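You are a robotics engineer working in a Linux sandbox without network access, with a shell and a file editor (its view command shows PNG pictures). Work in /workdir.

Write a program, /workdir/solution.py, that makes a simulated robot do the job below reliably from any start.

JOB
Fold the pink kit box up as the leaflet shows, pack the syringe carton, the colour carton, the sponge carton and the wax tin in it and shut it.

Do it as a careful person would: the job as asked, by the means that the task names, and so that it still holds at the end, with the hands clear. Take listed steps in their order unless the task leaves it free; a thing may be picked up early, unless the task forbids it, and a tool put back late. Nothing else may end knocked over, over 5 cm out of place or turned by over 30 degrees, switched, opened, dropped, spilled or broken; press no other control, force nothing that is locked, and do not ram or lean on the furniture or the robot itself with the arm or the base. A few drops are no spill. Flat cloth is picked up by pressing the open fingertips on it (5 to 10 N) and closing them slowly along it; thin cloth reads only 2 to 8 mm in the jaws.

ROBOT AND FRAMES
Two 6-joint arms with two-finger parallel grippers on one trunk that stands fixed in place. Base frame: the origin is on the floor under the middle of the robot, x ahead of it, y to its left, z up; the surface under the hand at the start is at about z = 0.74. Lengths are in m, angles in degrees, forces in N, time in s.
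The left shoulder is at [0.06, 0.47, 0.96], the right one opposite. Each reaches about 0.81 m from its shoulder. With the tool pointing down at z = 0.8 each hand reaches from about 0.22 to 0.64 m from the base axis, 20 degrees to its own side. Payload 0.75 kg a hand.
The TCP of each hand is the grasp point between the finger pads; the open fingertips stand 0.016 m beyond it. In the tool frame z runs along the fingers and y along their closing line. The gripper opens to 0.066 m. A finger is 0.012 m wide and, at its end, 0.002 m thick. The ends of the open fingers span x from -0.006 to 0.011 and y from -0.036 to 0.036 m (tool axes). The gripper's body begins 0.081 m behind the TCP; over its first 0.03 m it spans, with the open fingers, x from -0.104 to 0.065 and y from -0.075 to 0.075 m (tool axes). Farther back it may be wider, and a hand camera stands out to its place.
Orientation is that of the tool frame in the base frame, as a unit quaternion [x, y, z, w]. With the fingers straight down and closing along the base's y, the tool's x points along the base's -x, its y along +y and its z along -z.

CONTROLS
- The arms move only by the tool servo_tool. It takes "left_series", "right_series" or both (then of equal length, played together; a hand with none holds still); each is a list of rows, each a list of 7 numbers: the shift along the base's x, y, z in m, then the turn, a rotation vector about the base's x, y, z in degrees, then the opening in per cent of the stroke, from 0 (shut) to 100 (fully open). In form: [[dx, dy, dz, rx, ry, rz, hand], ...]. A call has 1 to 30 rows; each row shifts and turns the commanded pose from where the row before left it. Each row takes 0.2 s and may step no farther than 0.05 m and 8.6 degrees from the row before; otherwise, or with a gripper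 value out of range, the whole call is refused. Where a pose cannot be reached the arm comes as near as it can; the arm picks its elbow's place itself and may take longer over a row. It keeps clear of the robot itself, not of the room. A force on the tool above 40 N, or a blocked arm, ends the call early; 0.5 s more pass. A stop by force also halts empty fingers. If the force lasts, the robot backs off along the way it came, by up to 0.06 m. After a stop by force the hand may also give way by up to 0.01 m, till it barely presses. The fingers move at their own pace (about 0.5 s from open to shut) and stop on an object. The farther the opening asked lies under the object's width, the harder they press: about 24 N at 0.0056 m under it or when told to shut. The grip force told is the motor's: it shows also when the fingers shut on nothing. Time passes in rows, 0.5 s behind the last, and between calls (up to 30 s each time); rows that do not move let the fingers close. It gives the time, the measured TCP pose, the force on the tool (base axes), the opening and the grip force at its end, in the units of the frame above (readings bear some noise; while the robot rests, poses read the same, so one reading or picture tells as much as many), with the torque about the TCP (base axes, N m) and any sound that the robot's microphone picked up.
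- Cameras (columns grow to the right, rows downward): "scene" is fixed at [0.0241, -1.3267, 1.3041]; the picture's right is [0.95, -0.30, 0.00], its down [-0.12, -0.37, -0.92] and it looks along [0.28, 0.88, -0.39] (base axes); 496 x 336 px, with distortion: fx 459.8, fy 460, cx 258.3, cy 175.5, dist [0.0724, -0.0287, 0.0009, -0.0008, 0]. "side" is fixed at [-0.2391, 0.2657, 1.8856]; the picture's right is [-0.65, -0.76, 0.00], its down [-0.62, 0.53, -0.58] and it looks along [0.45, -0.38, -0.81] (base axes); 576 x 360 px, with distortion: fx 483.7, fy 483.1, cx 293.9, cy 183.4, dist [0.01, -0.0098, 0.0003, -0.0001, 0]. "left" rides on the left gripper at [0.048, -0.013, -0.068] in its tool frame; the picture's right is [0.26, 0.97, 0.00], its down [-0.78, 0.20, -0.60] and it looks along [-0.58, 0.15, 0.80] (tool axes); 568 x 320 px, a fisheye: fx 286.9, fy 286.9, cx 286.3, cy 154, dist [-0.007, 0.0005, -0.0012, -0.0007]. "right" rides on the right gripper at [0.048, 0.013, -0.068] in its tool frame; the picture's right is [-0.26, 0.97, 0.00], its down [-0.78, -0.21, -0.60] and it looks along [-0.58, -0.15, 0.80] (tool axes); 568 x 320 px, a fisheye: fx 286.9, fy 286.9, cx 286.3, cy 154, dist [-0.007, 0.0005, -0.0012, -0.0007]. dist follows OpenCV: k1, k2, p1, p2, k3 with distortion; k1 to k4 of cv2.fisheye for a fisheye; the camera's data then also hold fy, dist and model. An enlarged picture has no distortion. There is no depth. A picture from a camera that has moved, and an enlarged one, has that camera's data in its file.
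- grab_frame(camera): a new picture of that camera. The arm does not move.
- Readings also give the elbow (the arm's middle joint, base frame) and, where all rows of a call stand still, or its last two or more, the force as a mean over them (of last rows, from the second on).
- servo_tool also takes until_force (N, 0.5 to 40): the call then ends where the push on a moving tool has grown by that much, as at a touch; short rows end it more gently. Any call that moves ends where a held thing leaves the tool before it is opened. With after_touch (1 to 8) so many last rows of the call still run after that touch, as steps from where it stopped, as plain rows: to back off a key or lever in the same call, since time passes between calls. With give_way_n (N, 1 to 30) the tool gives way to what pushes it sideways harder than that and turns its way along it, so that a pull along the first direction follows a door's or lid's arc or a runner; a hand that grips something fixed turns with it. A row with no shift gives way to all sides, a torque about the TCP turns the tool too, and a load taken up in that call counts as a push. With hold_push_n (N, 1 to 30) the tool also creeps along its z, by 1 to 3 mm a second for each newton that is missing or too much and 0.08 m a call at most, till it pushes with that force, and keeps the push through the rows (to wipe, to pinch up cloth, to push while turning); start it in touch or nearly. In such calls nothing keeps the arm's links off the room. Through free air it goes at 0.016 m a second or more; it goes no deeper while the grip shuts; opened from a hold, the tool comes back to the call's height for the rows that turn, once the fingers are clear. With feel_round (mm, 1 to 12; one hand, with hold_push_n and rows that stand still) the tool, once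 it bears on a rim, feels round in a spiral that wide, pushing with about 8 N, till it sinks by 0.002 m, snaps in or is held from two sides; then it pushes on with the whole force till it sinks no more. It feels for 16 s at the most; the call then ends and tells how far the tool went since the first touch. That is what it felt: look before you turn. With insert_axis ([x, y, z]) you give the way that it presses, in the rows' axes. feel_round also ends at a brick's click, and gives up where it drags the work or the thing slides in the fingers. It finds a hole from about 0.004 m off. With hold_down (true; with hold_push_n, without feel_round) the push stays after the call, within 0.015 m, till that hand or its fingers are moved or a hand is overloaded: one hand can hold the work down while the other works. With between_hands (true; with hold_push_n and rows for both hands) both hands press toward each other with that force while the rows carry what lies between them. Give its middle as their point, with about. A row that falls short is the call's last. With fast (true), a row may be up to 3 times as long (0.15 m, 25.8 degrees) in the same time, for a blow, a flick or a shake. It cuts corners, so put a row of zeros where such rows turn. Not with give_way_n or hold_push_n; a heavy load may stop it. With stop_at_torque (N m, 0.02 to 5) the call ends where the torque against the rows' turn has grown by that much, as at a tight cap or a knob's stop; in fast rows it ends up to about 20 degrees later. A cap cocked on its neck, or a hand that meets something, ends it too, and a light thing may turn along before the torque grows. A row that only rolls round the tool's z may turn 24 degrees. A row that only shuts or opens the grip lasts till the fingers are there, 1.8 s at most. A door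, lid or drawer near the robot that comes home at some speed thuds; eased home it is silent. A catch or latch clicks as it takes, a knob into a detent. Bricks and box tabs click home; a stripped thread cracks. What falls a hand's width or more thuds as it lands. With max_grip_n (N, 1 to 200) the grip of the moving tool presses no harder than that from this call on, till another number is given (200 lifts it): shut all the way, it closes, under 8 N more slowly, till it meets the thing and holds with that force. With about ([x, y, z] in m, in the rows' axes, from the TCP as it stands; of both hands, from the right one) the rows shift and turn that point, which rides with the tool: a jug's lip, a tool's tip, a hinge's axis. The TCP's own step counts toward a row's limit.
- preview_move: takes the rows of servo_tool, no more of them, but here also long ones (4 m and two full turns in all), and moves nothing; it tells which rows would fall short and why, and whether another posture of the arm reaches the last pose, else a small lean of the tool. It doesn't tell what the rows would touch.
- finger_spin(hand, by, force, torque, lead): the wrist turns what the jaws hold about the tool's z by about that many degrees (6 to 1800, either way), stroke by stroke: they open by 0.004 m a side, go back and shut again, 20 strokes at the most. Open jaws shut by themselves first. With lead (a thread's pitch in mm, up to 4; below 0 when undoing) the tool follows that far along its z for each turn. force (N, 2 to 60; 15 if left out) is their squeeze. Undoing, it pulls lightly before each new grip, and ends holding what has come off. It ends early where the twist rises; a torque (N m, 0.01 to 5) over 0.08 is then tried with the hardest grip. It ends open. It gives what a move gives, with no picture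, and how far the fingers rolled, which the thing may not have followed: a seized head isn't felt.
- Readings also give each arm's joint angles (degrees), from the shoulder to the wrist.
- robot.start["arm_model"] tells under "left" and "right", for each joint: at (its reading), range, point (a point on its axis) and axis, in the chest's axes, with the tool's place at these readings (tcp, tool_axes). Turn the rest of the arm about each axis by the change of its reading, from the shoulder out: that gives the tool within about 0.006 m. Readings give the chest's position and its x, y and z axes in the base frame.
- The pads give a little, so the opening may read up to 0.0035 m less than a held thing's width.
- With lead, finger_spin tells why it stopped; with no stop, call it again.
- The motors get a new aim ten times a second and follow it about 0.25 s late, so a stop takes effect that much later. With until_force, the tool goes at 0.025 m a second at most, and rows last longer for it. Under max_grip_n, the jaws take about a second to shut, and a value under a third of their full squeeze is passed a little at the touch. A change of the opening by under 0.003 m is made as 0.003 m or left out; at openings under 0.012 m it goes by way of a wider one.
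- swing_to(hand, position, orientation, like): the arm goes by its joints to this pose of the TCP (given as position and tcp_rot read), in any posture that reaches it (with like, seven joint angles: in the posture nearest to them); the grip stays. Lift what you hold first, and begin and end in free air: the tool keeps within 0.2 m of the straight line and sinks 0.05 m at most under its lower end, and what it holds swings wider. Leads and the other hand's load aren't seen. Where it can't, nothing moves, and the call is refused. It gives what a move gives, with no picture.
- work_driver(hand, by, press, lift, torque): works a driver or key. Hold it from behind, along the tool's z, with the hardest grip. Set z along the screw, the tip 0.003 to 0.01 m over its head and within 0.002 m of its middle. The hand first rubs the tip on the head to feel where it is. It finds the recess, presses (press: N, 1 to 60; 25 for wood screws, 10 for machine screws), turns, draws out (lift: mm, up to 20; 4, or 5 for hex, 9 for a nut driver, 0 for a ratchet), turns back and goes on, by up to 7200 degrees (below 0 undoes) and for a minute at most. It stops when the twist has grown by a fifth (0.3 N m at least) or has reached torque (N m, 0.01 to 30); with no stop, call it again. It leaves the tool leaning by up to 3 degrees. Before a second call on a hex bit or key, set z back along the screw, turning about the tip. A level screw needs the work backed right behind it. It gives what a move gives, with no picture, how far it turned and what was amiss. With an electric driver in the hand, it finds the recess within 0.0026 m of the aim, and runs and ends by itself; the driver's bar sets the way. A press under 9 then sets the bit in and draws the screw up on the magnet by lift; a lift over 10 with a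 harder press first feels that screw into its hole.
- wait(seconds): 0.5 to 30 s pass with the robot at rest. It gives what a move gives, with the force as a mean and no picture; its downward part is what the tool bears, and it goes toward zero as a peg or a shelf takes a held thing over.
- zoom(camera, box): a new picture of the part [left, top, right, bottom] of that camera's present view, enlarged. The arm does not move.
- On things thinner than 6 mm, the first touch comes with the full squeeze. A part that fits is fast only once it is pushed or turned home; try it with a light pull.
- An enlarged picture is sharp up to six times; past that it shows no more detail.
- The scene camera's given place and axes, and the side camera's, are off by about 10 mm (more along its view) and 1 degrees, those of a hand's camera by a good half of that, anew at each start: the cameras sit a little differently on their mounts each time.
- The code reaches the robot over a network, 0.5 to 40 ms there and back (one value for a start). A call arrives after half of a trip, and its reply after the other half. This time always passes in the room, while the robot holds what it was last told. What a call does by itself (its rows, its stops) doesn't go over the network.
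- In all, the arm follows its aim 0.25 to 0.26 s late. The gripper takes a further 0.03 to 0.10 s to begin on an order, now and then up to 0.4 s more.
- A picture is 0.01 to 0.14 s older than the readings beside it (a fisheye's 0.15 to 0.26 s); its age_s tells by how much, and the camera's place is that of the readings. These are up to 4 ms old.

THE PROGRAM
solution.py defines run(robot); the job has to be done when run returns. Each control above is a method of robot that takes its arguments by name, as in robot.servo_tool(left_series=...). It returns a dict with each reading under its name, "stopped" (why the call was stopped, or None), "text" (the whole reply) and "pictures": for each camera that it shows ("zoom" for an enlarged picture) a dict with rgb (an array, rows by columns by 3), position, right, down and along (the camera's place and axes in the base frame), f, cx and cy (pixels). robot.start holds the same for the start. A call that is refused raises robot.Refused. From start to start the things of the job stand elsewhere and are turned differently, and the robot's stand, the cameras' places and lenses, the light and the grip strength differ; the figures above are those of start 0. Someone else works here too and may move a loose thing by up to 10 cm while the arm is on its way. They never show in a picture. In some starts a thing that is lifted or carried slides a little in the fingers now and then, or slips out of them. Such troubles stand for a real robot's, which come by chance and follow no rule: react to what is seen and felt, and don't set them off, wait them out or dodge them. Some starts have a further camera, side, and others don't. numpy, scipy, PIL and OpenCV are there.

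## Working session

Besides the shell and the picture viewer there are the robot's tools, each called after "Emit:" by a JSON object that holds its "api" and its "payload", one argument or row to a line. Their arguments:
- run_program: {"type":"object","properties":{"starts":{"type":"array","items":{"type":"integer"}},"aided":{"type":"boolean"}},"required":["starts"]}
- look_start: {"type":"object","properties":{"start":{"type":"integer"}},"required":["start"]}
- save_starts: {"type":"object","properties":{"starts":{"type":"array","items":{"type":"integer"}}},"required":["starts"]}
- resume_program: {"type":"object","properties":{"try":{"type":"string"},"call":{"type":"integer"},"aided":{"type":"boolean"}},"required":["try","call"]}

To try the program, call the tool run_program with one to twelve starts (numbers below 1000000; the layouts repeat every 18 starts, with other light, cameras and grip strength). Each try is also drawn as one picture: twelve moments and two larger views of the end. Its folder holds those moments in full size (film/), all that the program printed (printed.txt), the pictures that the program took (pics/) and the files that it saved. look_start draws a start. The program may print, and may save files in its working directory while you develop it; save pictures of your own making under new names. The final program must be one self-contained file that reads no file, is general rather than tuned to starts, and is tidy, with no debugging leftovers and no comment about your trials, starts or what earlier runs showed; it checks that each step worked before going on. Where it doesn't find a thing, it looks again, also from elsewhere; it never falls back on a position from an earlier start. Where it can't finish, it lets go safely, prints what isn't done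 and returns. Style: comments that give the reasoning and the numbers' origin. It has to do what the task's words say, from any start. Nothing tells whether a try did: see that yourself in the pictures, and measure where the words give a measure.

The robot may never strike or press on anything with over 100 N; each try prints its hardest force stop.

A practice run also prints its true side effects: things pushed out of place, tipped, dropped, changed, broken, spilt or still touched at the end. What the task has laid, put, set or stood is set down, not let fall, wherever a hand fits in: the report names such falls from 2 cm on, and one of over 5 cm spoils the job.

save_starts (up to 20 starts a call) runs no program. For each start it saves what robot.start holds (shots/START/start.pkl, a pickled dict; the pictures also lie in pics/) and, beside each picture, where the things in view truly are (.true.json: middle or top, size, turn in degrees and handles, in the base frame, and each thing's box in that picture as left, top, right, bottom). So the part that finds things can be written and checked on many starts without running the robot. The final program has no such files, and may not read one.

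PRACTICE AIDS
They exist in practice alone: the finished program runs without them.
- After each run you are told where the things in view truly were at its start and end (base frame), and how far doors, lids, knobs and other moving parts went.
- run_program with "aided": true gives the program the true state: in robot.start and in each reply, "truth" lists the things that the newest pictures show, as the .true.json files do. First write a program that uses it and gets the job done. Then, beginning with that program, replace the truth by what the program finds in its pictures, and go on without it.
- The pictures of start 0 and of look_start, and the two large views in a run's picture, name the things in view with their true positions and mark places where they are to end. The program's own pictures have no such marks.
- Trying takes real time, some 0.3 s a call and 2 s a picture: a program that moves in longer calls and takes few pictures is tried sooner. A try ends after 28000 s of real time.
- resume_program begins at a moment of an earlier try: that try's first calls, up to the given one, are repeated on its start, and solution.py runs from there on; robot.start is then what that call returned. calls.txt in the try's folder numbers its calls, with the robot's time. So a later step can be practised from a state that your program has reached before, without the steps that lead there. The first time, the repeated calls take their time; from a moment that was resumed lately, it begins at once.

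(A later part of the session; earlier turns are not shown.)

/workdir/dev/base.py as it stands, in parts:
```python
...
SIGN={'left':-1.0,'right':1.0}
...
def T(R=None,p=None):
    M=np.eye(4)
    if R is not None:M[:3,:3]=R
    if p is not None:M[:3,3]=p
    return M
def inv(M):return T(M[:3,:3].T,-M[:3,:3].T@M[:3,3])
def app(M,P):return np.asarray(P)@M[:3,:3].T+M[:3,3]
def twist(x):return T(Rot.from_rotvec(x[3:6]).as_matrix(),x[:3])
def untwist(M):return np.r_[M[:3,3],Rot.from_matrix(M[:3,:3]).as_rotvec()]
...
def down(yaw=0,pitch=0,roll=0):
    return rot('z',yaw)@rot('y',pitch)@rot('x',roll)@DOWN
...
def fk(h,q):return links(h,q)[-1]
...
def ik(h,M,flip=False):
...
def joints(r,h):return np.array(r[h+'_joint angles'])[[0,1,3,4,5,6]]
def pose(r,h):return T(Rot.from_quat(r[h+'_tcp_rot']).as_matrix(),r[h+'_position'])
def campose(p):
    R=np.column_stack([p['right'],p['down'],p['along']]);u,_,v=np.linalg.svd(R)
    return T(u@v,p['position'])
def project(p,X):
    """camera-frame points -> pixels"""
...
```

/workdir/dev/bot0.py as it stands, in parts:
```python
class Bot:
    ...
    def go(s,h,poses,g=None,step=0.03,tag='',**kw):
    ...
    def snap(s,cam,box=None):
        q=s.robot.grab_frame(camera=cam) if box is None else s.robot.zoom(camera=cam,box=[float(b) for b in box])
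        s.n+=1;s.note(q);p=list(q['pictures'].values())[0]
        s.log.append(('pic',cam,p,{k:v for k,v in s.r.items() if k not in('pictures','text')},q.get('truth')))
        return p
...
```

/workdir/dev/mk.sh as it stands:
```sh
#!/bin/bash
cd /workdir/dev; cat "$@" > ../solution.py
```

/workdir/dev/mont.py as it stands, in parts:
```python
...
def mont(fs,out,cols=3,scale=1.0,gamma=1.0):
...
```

View /workdir/v/m.png

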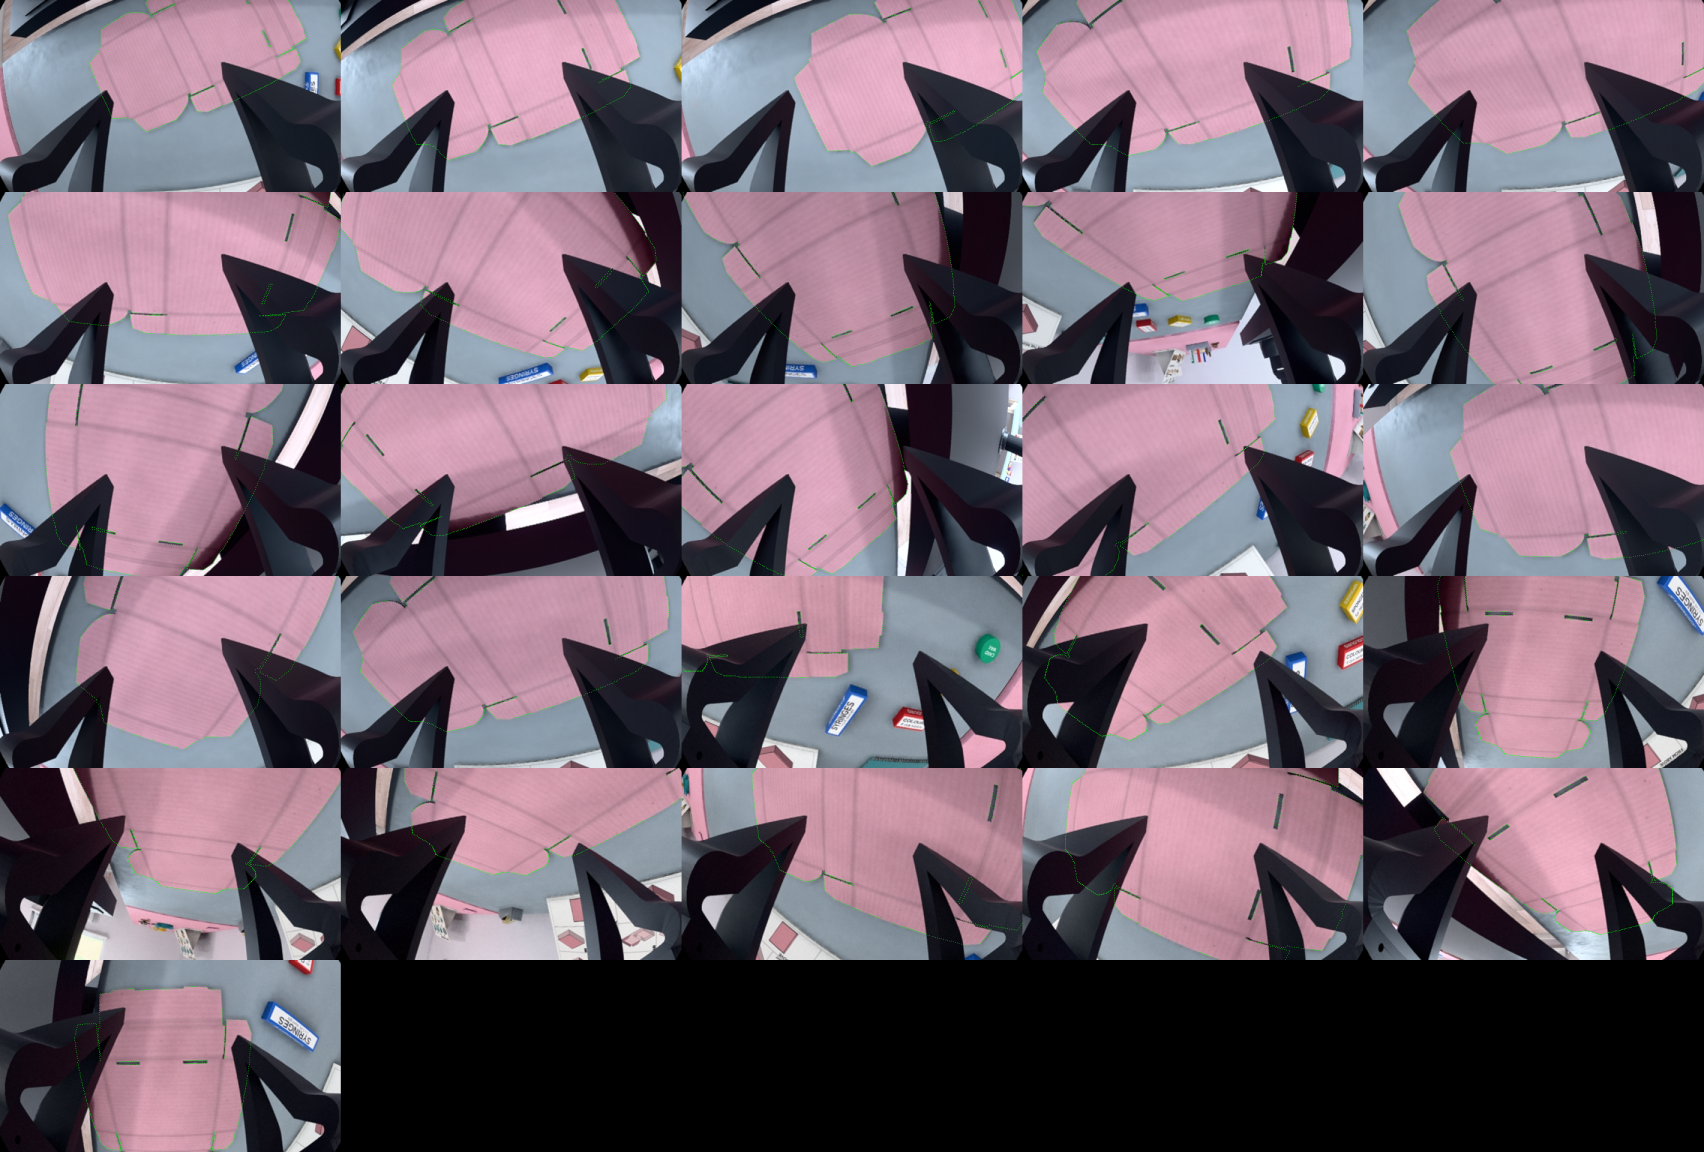

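```bash
cd /workdir; cat > dev/t4.py <<'E'
import sys;sys.path.insert(0,'/workdir/dev')
from base import *
np.set_printoptions(suppress=True,linewidth=200,precision=1)
groups,B=pickle.load(open('dev/groups.pkl','rb'))
L=pickle.load(open('runs/004_start8/log.pkl','rb'))
d=pickle.load(open('shots/8/start.pkl','rb'))
for h in SIGN:
    G=[g for g in groups if g['h']==h]
    hist=[joints(d,h)]+[joints(l[3],h) for l in L if l[0]=='move' and l[1]==h]
    Q=[ik(h,pose(g['r'],h)) for g in G];DQ=[]
    for q in Q:
        i=np.argmin([abs(q-x).sum() for x in hist]);DQ.append(hist[i]-hist[i-1])
    HE=np.mean([untwist(inv(pose(g['r'],h))@campose(g['ps'][0])) for g in G],0);HE=twist(HE)
    def f(x,show=False):
        out=[]
        for g,q,dq in zip(G,Q,DQ):
            Mt=B@g['C']@inv(HE@twist(x[:6]))
            e=ik(h,Mt)-q
            if show:print(q,e,np.round(dq))
            m=x[6:12]+x[12:18]*np.clip(dq/1.5,-1,1)
            t=untwist(inv(Mt)@fk(h,q+m));out.append(np.r_[t[:3]*1000,np.degrees(t[3:])*3])
        if show:print(np.array(out))
        return np.r_[np.ravel(out),x[:3]*200,x[3:6]*100,x[6:]*0.5]
    s=least_squares(f,np.zeros(18));print(h,s.x[:3]*1000,np.degrees(s.x[3:6]),np.round(s.x[6:],2).tolist());f(s.x,True)
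E
python3 dev/t4.py
```

```text
left [-3.5  1.1 -0.2] [ 0.3 -0.8 -0.3] [-0.75, -0.47, 0.36, 1.46, 1.05, -1.97, -0.23, -0.02, -0.16, -0.41, -0.53, -0.54]
[60.2 30.  82.  -0.3 68.3 60.2] [-1.  -0.7  0.7  1.   1.5 -2.1] [ 38.  37. -27.  -0.  -9.  37.]
[62.5 39.2 65.9  0.1 75.3 17.9] [-1.1 -0.3  0.4  1.7  1.  -1.2] [  2.   9. -16.   0.   7. -42.]
[ 62.5  39.6  65.3   0.9  75.9 -27.1] [-0.8 -0.4  0.3  1.4  0.9 -0.8] [  0.   0.  -1.   1.   1. -45.]
[ 60.   36.8  84.   25.8  37.5 -48. ] [-0.6 -0.6  0.1  0.2  2.4 -1. ] [ -2.  -3.  19.  25. -38. -21.]
[68.1 41.4 73.6 -5.6 36.  11.6] [-1.2 -1.1  1.7  3.3  0.  -4.1] [  8.   4. -10. -32.  -2.  60.]
[63.2 43.5 69.3 19.2 41.8 51.5] [-1.  -0.  -0.5  2.1  1.9 -2.9] [-5.  2. -4. 25.  6. 40.]
[54.9 43.3 74.2 38.9 54.4 40.2] [-0.2  0.2 -1.1  0.3  1.1 -1.3] [ -8.  -0.   5.  20.  13. -11.]
[ 55.8  44.7  64.6  11.1  71.1 -77. ] [-1.  -0.1 -0.1  2.2  1.1 -1.6] [   1.    1.  -10.  -28.   16. -117.]
[ 63.1  43.2  56.9  -7.7  98.5 -27. ] [-0.9 -0.9  1.3  1.6 -0.8 -3.2] [  7.  -2.  -8. -19.  27.  50.]
[[ 1.4 -1.5  1.1  0.6  1.6  0.7]
 [-1.3  0.1 -0.9 -0.6 -1.8  1.2]
 [ 0.2  0.2 -0.2 -0.5  0.   2.2]
 [-1.8 -0.6  2.1 -0.3 -2.1 -0.5]
 [-0.2  0.8  1.2 -2.7  2.4 -0.7]
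 [ 1.2 -0.   0.1  0.3 -3.   2.1]
 [-0.6  2.6 -2.3  1.4  0.1 -2.9]
 [ 0.  -0.3 -0.5 -1.3  0.8  0. ]
 [ 1.2 -1.2 -0.6  2.2  2.  -2.2]]
right [ 4.  -6.7 -1.9] [0.2 0.5 0.1] [-0.13, 1.17, -1.31, -0.63, 1.92, -2.07, -0.38, -0.18, -0.26, -0.34, -0.41, -0.4]
[ 33.4  36.7  51.5  18.2 116.1  38.9] [ 0.4  1.7 -2.3 -0.9  2.2 -1.3] [-28.  12. -26.  18.  37. -23.]
[ 42.6  42.2  54.3  20.9 104.9  44.4] [-0.6  1.3 -2.4 -0.9  3.2 -2. ] [  9.   6.   2.   3. -11.   6.]
[25.9 20.6 92.8 13.7 94.5 24.4] [ 0.9  1.1 -1.5 -0.6  1.7 -1.4] [-17. -22.  39.  -7. -10. -20.]
[56.9 24.7 96.5  0.5 58.8 56.3] [-1.1  0.5 -0.5 -0.   2.1 -3. ] [ 31.   4.   4. -13. -36.  32.]
[ 48.3  13.4 115.2   0.4  51.5  47.9] [ 0.4  1.8 -1.9 -1.   1.8 -1.2] [ -8. -11.  19.  -0.  -7.  -8.]
[ 52.4  18.3 106.7   1.1  54.9  22.7] [-0.4  0.8 -0.5 -0.8  1.1 -1.3] [  4.   5.  -9.   1.   4. -26.]
[ 52.4  18.7 106.2   1.5  55.7  -7.8] [-0.5  1.4 -1.6 -0.2  1.9 -1.8] [  0.   0.  -0.   0.   1. -30.]
[ 52.4  19.3 105.2   1.8  57.  -38.1] [-0.2  1.3 -1.3 -0.4  1.8 -2.2] [  0.   0.  -1.   0.   1. -30.]
[ 39.7  15.  119.8  43.8  35.8 -85.1] [ 0.7  1.5 -2.3 -3.5  2.5  0.3] [-13.  -4.  14.  42. -21. -47.]
[ 55.3  31.   87.8  -9.4  78.9 -31.5] [-0.3  0.7 -0.7 -0.3  1.  -2.3] [ 16.  16. -32. -53.  43.  53.]
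[ 55.4  24.5  98.8 -10.   62.6 -69.6] [-0.1  1.4 -1.9 -0.7  2.4 -2.1] [  0.  -6.  11.  -1. -16. -38.]
[  51.3   22.9  100.7   -0.6   59.7 -128.1] [-0.2  1.2 -1.2 -0.5  2.  -1.4] [ -4.  -2.   2.   9.  -3. -58.]
[ 41.4  35.5  83.7  20.1  86.3 -55. ] [ 0.1  1.3 -1.8 -0.8  2.4 -2.5] [-10.  13. -17.  21.  27.  73.]
[ 45.6  19.3 113.4  42.2  32.3  12.1] [-0.4  1.3 -1.7 -0.7  2.8 -2.6] [  4. -16.  30.  22. -54.  67.]
[45.7 31.4 89.5  0.3 86.5 42.2] [-0.1  0.4 -0.5 -0.1  0.7 -2.5] [  0.  12. -24. -42.  54.  30.]
[ 41.3  16.1 111.9  11.5  53.6  78.7] [ 0.1  1.6 -1.8 -0.9  2.7 -2.9] [ -4. -15.  22.  11. -33.  37.]
[56.7 24.8 96.2  0.3 58.7 57.2] [-0.5  0.5 -0.2 -0.5  1.1 -1.6] [ 15.   9. -16. -11.   5. -22.]
[[ 0.6 -1.8  0.6 -0.5 -0.5 -0.1]
 [-0.3  0.3  1.7 -0.7 -0.7 -0.9]
 [-0.1 -3.5 -0.4 -0.9  2.6  0.8]
 [ 0.1  5.7 -1.3 -0.3 -1.1 -0.6]
 [ 2.5 -2.2 -1.6  0.3  1.6 -0.2]
 [-1.9 -0.3 -1.2 -0.   0.1 -0.5]
 [ 1.   1.3 -0.6  1.4 -0.1 -1.7]
 [ 0.2  0.1 -0.2  0.8  0.1  1. ]
 [-0.4  1.  -0.4 -0.3 -3.8  1.7]
 [ 0.9 -1.   0.4 -0.8  0.9  0.1]
 [-0.1  1.3  0.6 -0.4 -0.5  1.5]
 [-0.7 -1.4 -0.7 -1.2  0.8 -2.8]
 [ 0.5 -0.3  2.1  1.5 -0.1  0.2]
 [-1.6 -1.9  0.   0.6 -1.2  0.4]
 [-0.2 -0.6  1.3  2.2  1.9  0.1]
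 [ 0.9  0.3 -0.3 -0.9 -0.4  0.8]
 [-1.4  2.6 -0.4 -0.2  0.5  0.4]]
```

```bash
cd /workdir
cat > dev/e2.py <<'E'
def main(b):
    b.go('left',T(down(),[0.35,0.35,1.0]))
    b.go('right',T(down(0,-10),[0.34,-0.15,0.80]))
    for g in(100,70,40,10,0):
        b.go('right',b.cmd['right'],g=g);b.go('right',b.cmd['right'])
        b.snap('right');b.snap('right',[140,20,430,310])
    b.go('right',T(down(),[0.35,-0.35,1.0]),g=100)
    b.go('left',T(down(-60,-35),[0.35,-0.08,0.80]))
    for g in(100,70,40,10,0):
        b.go('left',b.cmd['left'],g=g);b.go('left',b.cmd['left'])
        b.snap('left');b.snap('left',[140,20,430,310])
E
dev/mk.sh base.py bot0.py e2.py
```

```text
(no output)
```

Emit:
{"api": "run_program", "payload": {
  "starts": [4]
}}

```text
start 4: the program ran to its end; ended at 27 s after 44 calls; force stops 0; side effects: none; picture: runs/005_start4/film.png
truly, at the start (base frame, m): pink kit box middle [0.4, -0.085, 0.741], turned 175.0 degrees; syringe carton middle [0.437, 0.173, 0.749], turned -162.0 degrees; pink kit box inside top [0.4, -0.087, 0.743], turned 175.0 degrees; colour carton middle [0.324, 0.275, 0.749], turned -94.0 degrees; sponge carton middle [0.541, 0.097, 0.749], turned -90.0 degrees; wax tin middle [0.625, 0.196, 0.749], turned 97.0 degrees; pink kit box right side middle [0.285, -0.075, 0.741], turned to 0.0 degrees (shut 90.0, open 0.0); pink kit box right back ear middle [0.277, -0.174, 0.741], turned to 0.0 degrees (shut 90.0, open 0.0); pink kit box back wall middle [0.391, -0.185, 0.741], turned to -0.0 degrees (shut 90.0, open 0.0); pink kit box front wall middle [0.409, 0.014, 0.741], turned to -0.0 degrees (shut 90.0, open 0.0); pink kit box right front ear middle [0.295, 0.027, 0.741], turned to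 -0.0 degrees (shut 90.0, open 0.0); pink kit box wall top middle [0.412, 0.041, 0.741], turned to -0.0 degrees (shut 90.0, open 0.0); pink kit box left side middle [0.515, -0.096, 0.741], turned to 0.0 degrees (shut 90.0, open 0.0); pink kit box inner wall middle [0.414, 0.068, 0.741], turned to 0.0 degrees (shut 90.0, open 0.0); pink kit box right lid wing middle [0.278, -0.274, 0.741], turned to 0.0 degrees (shut 90.0, open 0.0); pink kit box lid middle [0.383, -0.28, 0.741], turned to 0.0 degrees (shut 90.0, open 0.0)
truly, at the end (base frame, m): pink kit box middle [0.4, -0.085, 0.741], turned 175.0 degrees; syringe carton middle [0.437, 0.173, 0.749], turned -162.0 degrees; pink kit box inside top [0.4, -0.087, 0.743], turned 175.0 degrees; colour carton middle [0.324, 0.275, 0.749], turned -94.0 degrees; sponge carton middle [0.541, 0.097, 0.749], turned -90.0 degrees; wax tin middle [0.625, 0.196, 0.749], turned 97.0 degrees; pink kit box right side middle [0.285, -0.075, 0.741], turned to 0.0 degrees (shut 90.0, open 0.0); pink kit box front wall middle [0.409, 0.014, 0.741], turned to -0.0 degrees (shut 90.0, open 0.0); pink kit box right front ear middle [0.295, 0.027, 0.741], turned to -0.0 degrees (shut 90.0, open 0.0); pink kit box back wall middle [0.391, -0.185, 0.741], turned to -0.0 degrees (shut 90.0, open 0.0); pink kit box wall top middle [0.412, 0.041, 0.741], turned to -0.0 degrees (shut 90.0, open 0.0); pink kit box right back ear middle [0.277, -0.174, 0.741], turned to 0.0 degrees (shut 90.0, open 0.0); pink kit box inner wall middle [0.414, 0.068, 0.741], turned to 0.0 degrees (shut 90.0, open 0.0); pink kit box left side middle [0.515, -0.096, 0.741], turned to 0.0 degrees (shut 90.0, open 0.0); pink kit box left front ear middle [0.524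, 0.006, 0.741], turned to -0.0 degrees (shut 90.0, open 0.0); pink kit box left back ear middle [0.506, -0.195, 0.741], turned to 0.0 degrees (shut 90.0, open 0.0)
truly, parts that move: pink kit box right side turns from 90 (shut) to 0 (open) degrees: 0 at the start, 0 to 0 on the way, 0 at the end; pink kit box right back ear turns from 90 (shut) to 0 (open) degrees: 0 at the start, 0 to 0 on the way, 0 at the end; pink kit box back wall turns from 90 (shut) to 0 (open) degrees: -0 at the start, -0 to -0 on the way, -0 at the end; pink kit box front wall turns from 90 (shut) to 0 (open) degrees: -0 at the start, -0 to -0 on the way, -0 at the end; pink kit box right front ear turns from 90 (shut) to 0 (open) degrees: -0 at the start, -0 to -0 on the way, -0 at the end; pink kit box wall top turns from 90 (shut) to 0 (open) degrees: -0 at the start, -0 to -0 on the way, -0 at the end; pink kit box left side turns from 90 (shut) to 0 (open) degrees: 0 at the start, 0 to 0 on the way, 0 at the end; pink kit box inner wall turns from 90 (shut) to 0 (open) degrees: 0 at the start, 0 to 0 on the way, 0 at the end
```

```bash
cd /workdir; python3 - <<'E'
import sys;sys.path.insert(0,'/workdir/dev')
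from base import *;from mont import mont
L=pickle.load(open('runs/005_start4/log.pkl','rb'))
P=[l for l in L if l[0]=='pic'][1::2]
print([(l[3][l[1]+'_gripper_width'],l[2]['f'],l[2]['cx'],l[2]['cy']) for l in P])
mont([P[i][2]['rgb'][...,::-1] for i in(0,2,4,5,7,9)],'v/m.png',3,1,0.6)
E
```

```text
[(0.0659, 452.0, 286.9, 257.7), (0.0459, 452.0, 286.9, 257.7), (0.0259, 452.0, 286.9, 257.7), (0.0059, 452.0, 286.9, 257.7), (0.0, 452.0, 286.9, 257.7), (0.0659, 452.0, 286.9, 257.7), (0.0459, 452.0, 286.9, 257.7), (0.0259, 452.0, 286.9, 257.7), (0.0059, 452.0, 286.9, 257.7), (0.0, 452.0, 286.9, 257.7)]
```

View /workdir/v/m.png

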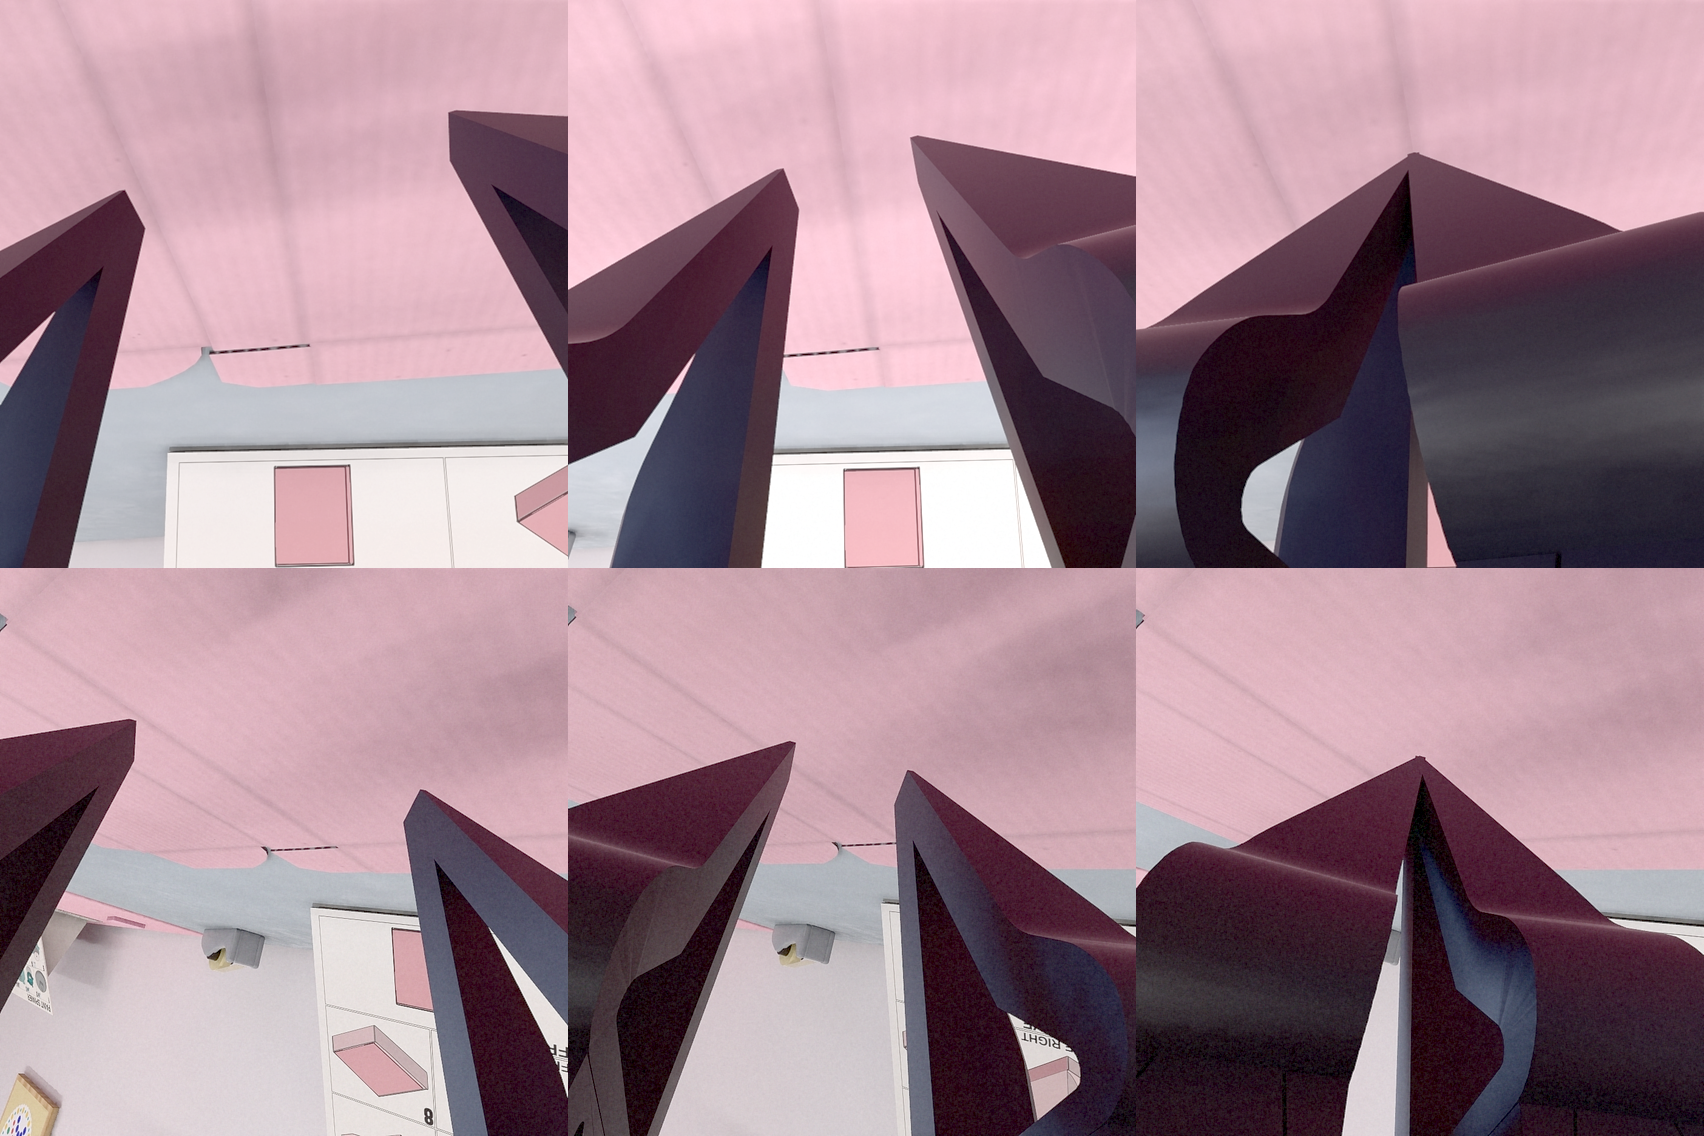

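```bash
cd /workdir; cat > dev/t5.py <<'E'
import sys;sys.path.insert(0,'/workdir/dev')
from base import *;from mont import mont
from scipy.ndimage import map_coordinates
np.set_printoptions(suppress=True,linewidth=200,precision=2)
L=pickle.load(open('runs/005_start4/log.pkl','rb'))
P=[l for l in L if l[0]=='pic'][1::2]
HE0={h:twist(np.mean([untwist(inv(pose(d,h))@campose(d['pictures'][h])) for d in [pickle.load(open(f'shots/{s}/start.pkl','rb')) for s in range(18)]],0)) for h in SIGN}
print({h:np.round(untwist(HE0[h]),4).tolist() for h in HE0})
def model(g,w):
    xa,xb,d,t,ax,ay,bx,by=g;S=[]
    for s in(-1,1):
        A=np.array([xa,s*(w/2+d),16]);Bb=np.array([xb,s*(w/2+d),16]);A2=A+[0,s*t,0]
        a=np.array([ax,s*ay,-1]);b=np.array([-bx,s*by,-1])
        S+=[(A2+a*1,A2+a*25,[0,s,0.3]),(A+(Bb-A)*0.15,A+(Bb-A)*0.85,[0,0,1]),(Bb+b*1,Bb+b*35,[-1,0,0])]
    X=[];N=[];Tn=[]
    for a,b,n in S:
        for k in np.linspace(0,1,12):X.append(a+(b-a)*k);N.append(n);Tn.append((b-a)/np.linalg.norm(b-a))
    return np.array(X)/1000,np.array(N,float),np.array(Tn)
def match(p,C,g,w,rng):
    X,N,Tn=model(g,w);Ci=inv(C);a=project(p,app(Ci,X));t=project(p,app(Ci,X+Tn*1e-4))-a;o=project(p,app(Ci,X+N*1e-4))-a
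    n=np.c_[-t[:,1],t[:,0]];n/=np.linalg.norm(n,axis=1)[:,None];n*=np.sign((n*o).sum(1))[:,None]
    k=np.arange(-rng-3,rng+3.1,0.5);Q=a[:,None]+n[:,None]*k[None,:,None];Hh,W=p['rgb'].shape[:2]
    ok=(a[:,0]>5)&(a[:,0]<W-5)&(a[:,1]>5)&(a[:,1]<Hh-5)
    pr=map_coordinates(cv2.GaussianBlur(p['rgb'].mean(2),(0,0),0.8),[Q[...,1],Q[...,0]],order=1,mode='nearest')
    gr=pr[:,4:]-pr[:,:-4];j=gr[:,1:-1].argmax(1)+1;r=np.arange(len(j));y0,y1,y2=gr[r,j-1],gr[r,j],gr[r,j+1]
    off=k[j+2]+0.25*np.clip((y0-y2)/np.minimum(y0-2*y1+y2,-1e-6),-2,2);ok&=y1>25
    return np.where(ok)[0],(a+n*off[:,None])[ok],n[ok]
if __name__=='__main__':
    g=np.array([8.5,-3.5,0,1.5,0.3,0.36,0.42,0.02]);x=np.r_[g,np.zeros(12)]
    PP=[P[i] for i in(0,1,2,5,6,7)]
    def C(x,h):return HE0[h]@twist(x[8:14] if h=='left' else x[14:20])
    for rng in(40,30,20,10,5,3,3):
        M=[match(l[2],C(x,l[1]),x[:8],l[3][l[1]+'_gripper_width']*1000,rng) for l in PP]
        def f(x):return np.concatenate([((project(l[2],app(inv(C(x,l[1])),model(x[:8],l[3][l[1]+'_gripper_width']*1000)[0][m[0]]))-m[1])*m[2]).sum(1) for l,m in zip(PP,M)]+[[(x[0]-8.5)*10],x[8:]*np.array([100,100,100,200,200,200]*2)])
        s=least_squares(f,x,loss='soft_l1',f_scale=rng/6,x_scale='jac');x=s.x
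        print(np.median(abs(s.fun)),x[:8],x[8:]*1000)
    g=x[:8];R=[]
    for st in range(18):
        d=pickle.load(open(f'shots/{st}/start.pkl','rb'))
        for h in SIGN:
            p=d['pictures'][h];y=np.zeros(6)
            for rng in(30,20,10,5,3):
                m=match(p,HE0[h]@twist(y),g,66,rng);X=model(g,66)[0][m[0]]
                s=least_squares(lambda y:np.r_[((project(p,app(inv(HE0[h]@twist(y)),X))-m[1])*m[2]).sum(1),y*[100,100,100,100,100,100]],y,loss='cauchy',f_scale=rng/6);y=s.x
            e=untwist(HE0[h]@twist(y)@inv(HE0[h]));tip=app(HE0[h]@twist(y)@inv(HE0[h]),[0,0,0.016])-[0,0,0.016];R.append(np.r_[tip*1000,np.degrees(e[3:]),len(m[0]),np.median(abs(s.fun))])
    R=np.array(R);print(R[:8]);print(np.median(R,0),R.std(0))
E
python3 dev/t5.py
```

```text
{'left': [0.0473, -0.0128, -0.0682, -0.5437, -0.4189, 1.2639], 'right': [0.0476, 0.0126, -0.0682, -0.4483, -0.5825, 1.7595]}
0.5876497337930314 [ 8.5  -0.4   0.09  3.75  0.19  0.48  0.41  0.11] [  2.83  -1.82 -10.81   6.07   3.78 -10.2    0.44   2.76   3.68   2.47  -2.94 -12.61]
0.15454680284848088 [ 8.5  -1.46 -0.05  1.59  0.19  0.47  0.38  0.11] [  3.73  -1.78  -9.91   0.2   -6.89  -5.71   0.63   3.24   2.98  -0.77  -5.03 -13.12]
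0.09912308610267459 [ 8.5  -1.37 -0.04  2.02  0.2   0.44  0.36  0.1 ] [  3.87  -1.63  -9.92   3.41  -7.76  -4.77   0.36   2.95   2.75  -3.43  -2.72 -11.87]
0.09417576648454967 [ 8.5  -1.35 -0.05  2.07  0.2   0.44  0.36  0.1 ] [  3.87  -1.62  -9.9    3.62  -7.83  -4.48   0.36   2.94   2.76  -3.47  -2.75 -12.03]
0.08158998843501186 [ 8.5  -1.35 -0.05  2.08  0.2   0.44  0.36  0.1 ] [  3.96  -1.59  -9.9    3.95  -8.68  -4.35   0.34   2.92   2.75  -3.67  -2.6  -11.89]
0.07549165285298645 [ 8.5  -1.34 -0.05  2.1   0.2   0.44  0.36  0.1 ] [  4.01  -1.59  -9.91   4.03  -9.09  -4.38   0.34   2.9    2.74  -3.86  -2.58 -11.89]
0.07862150419798328 [ 8.5  -1.34 -0.05  2.1   0.2   0.44  0.36  0.1 ] [  4.    -1.58  -9.91   4.07  -9.03  -4.37   0.34   2.9    2.74  -3.87  -2.6  -11.89]
[[ -6.54   3.58   5.29   0.18   0.11  -0.4   70.     0.05]
 [ -4.92  -1.64   3.72  -0.28  -0.13  -0.28  72.     0.07]
 [-11.36  -1.85   4.4   -0.28  -0.31   0.27  68.     0.08]
 [ -6.47  -1.36   6.18  -0.87  -0.51   0.14  69.     0.08]
 [ -3.5   -2.88  -1.74  -0.18  -0.44  -0.25  71.     0.07]
 [  2.79  -0.81   9.36   0.16   0.08   0.21  69.     0.07]
 [ -1.65   5.26   1.01  -0.04  -0.16  -0.13  69.     0.09]
 [ -1.48   2.29  -3.74  -0.11  -0.13  -0.25  72.     0.07]]
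[-1.17  0.75  1.13 -0.11  0.01 -0.04 70.5   0.08] [5.53 3.23 6.94 0.38 0.29 0.32 1.86 0.02]
```

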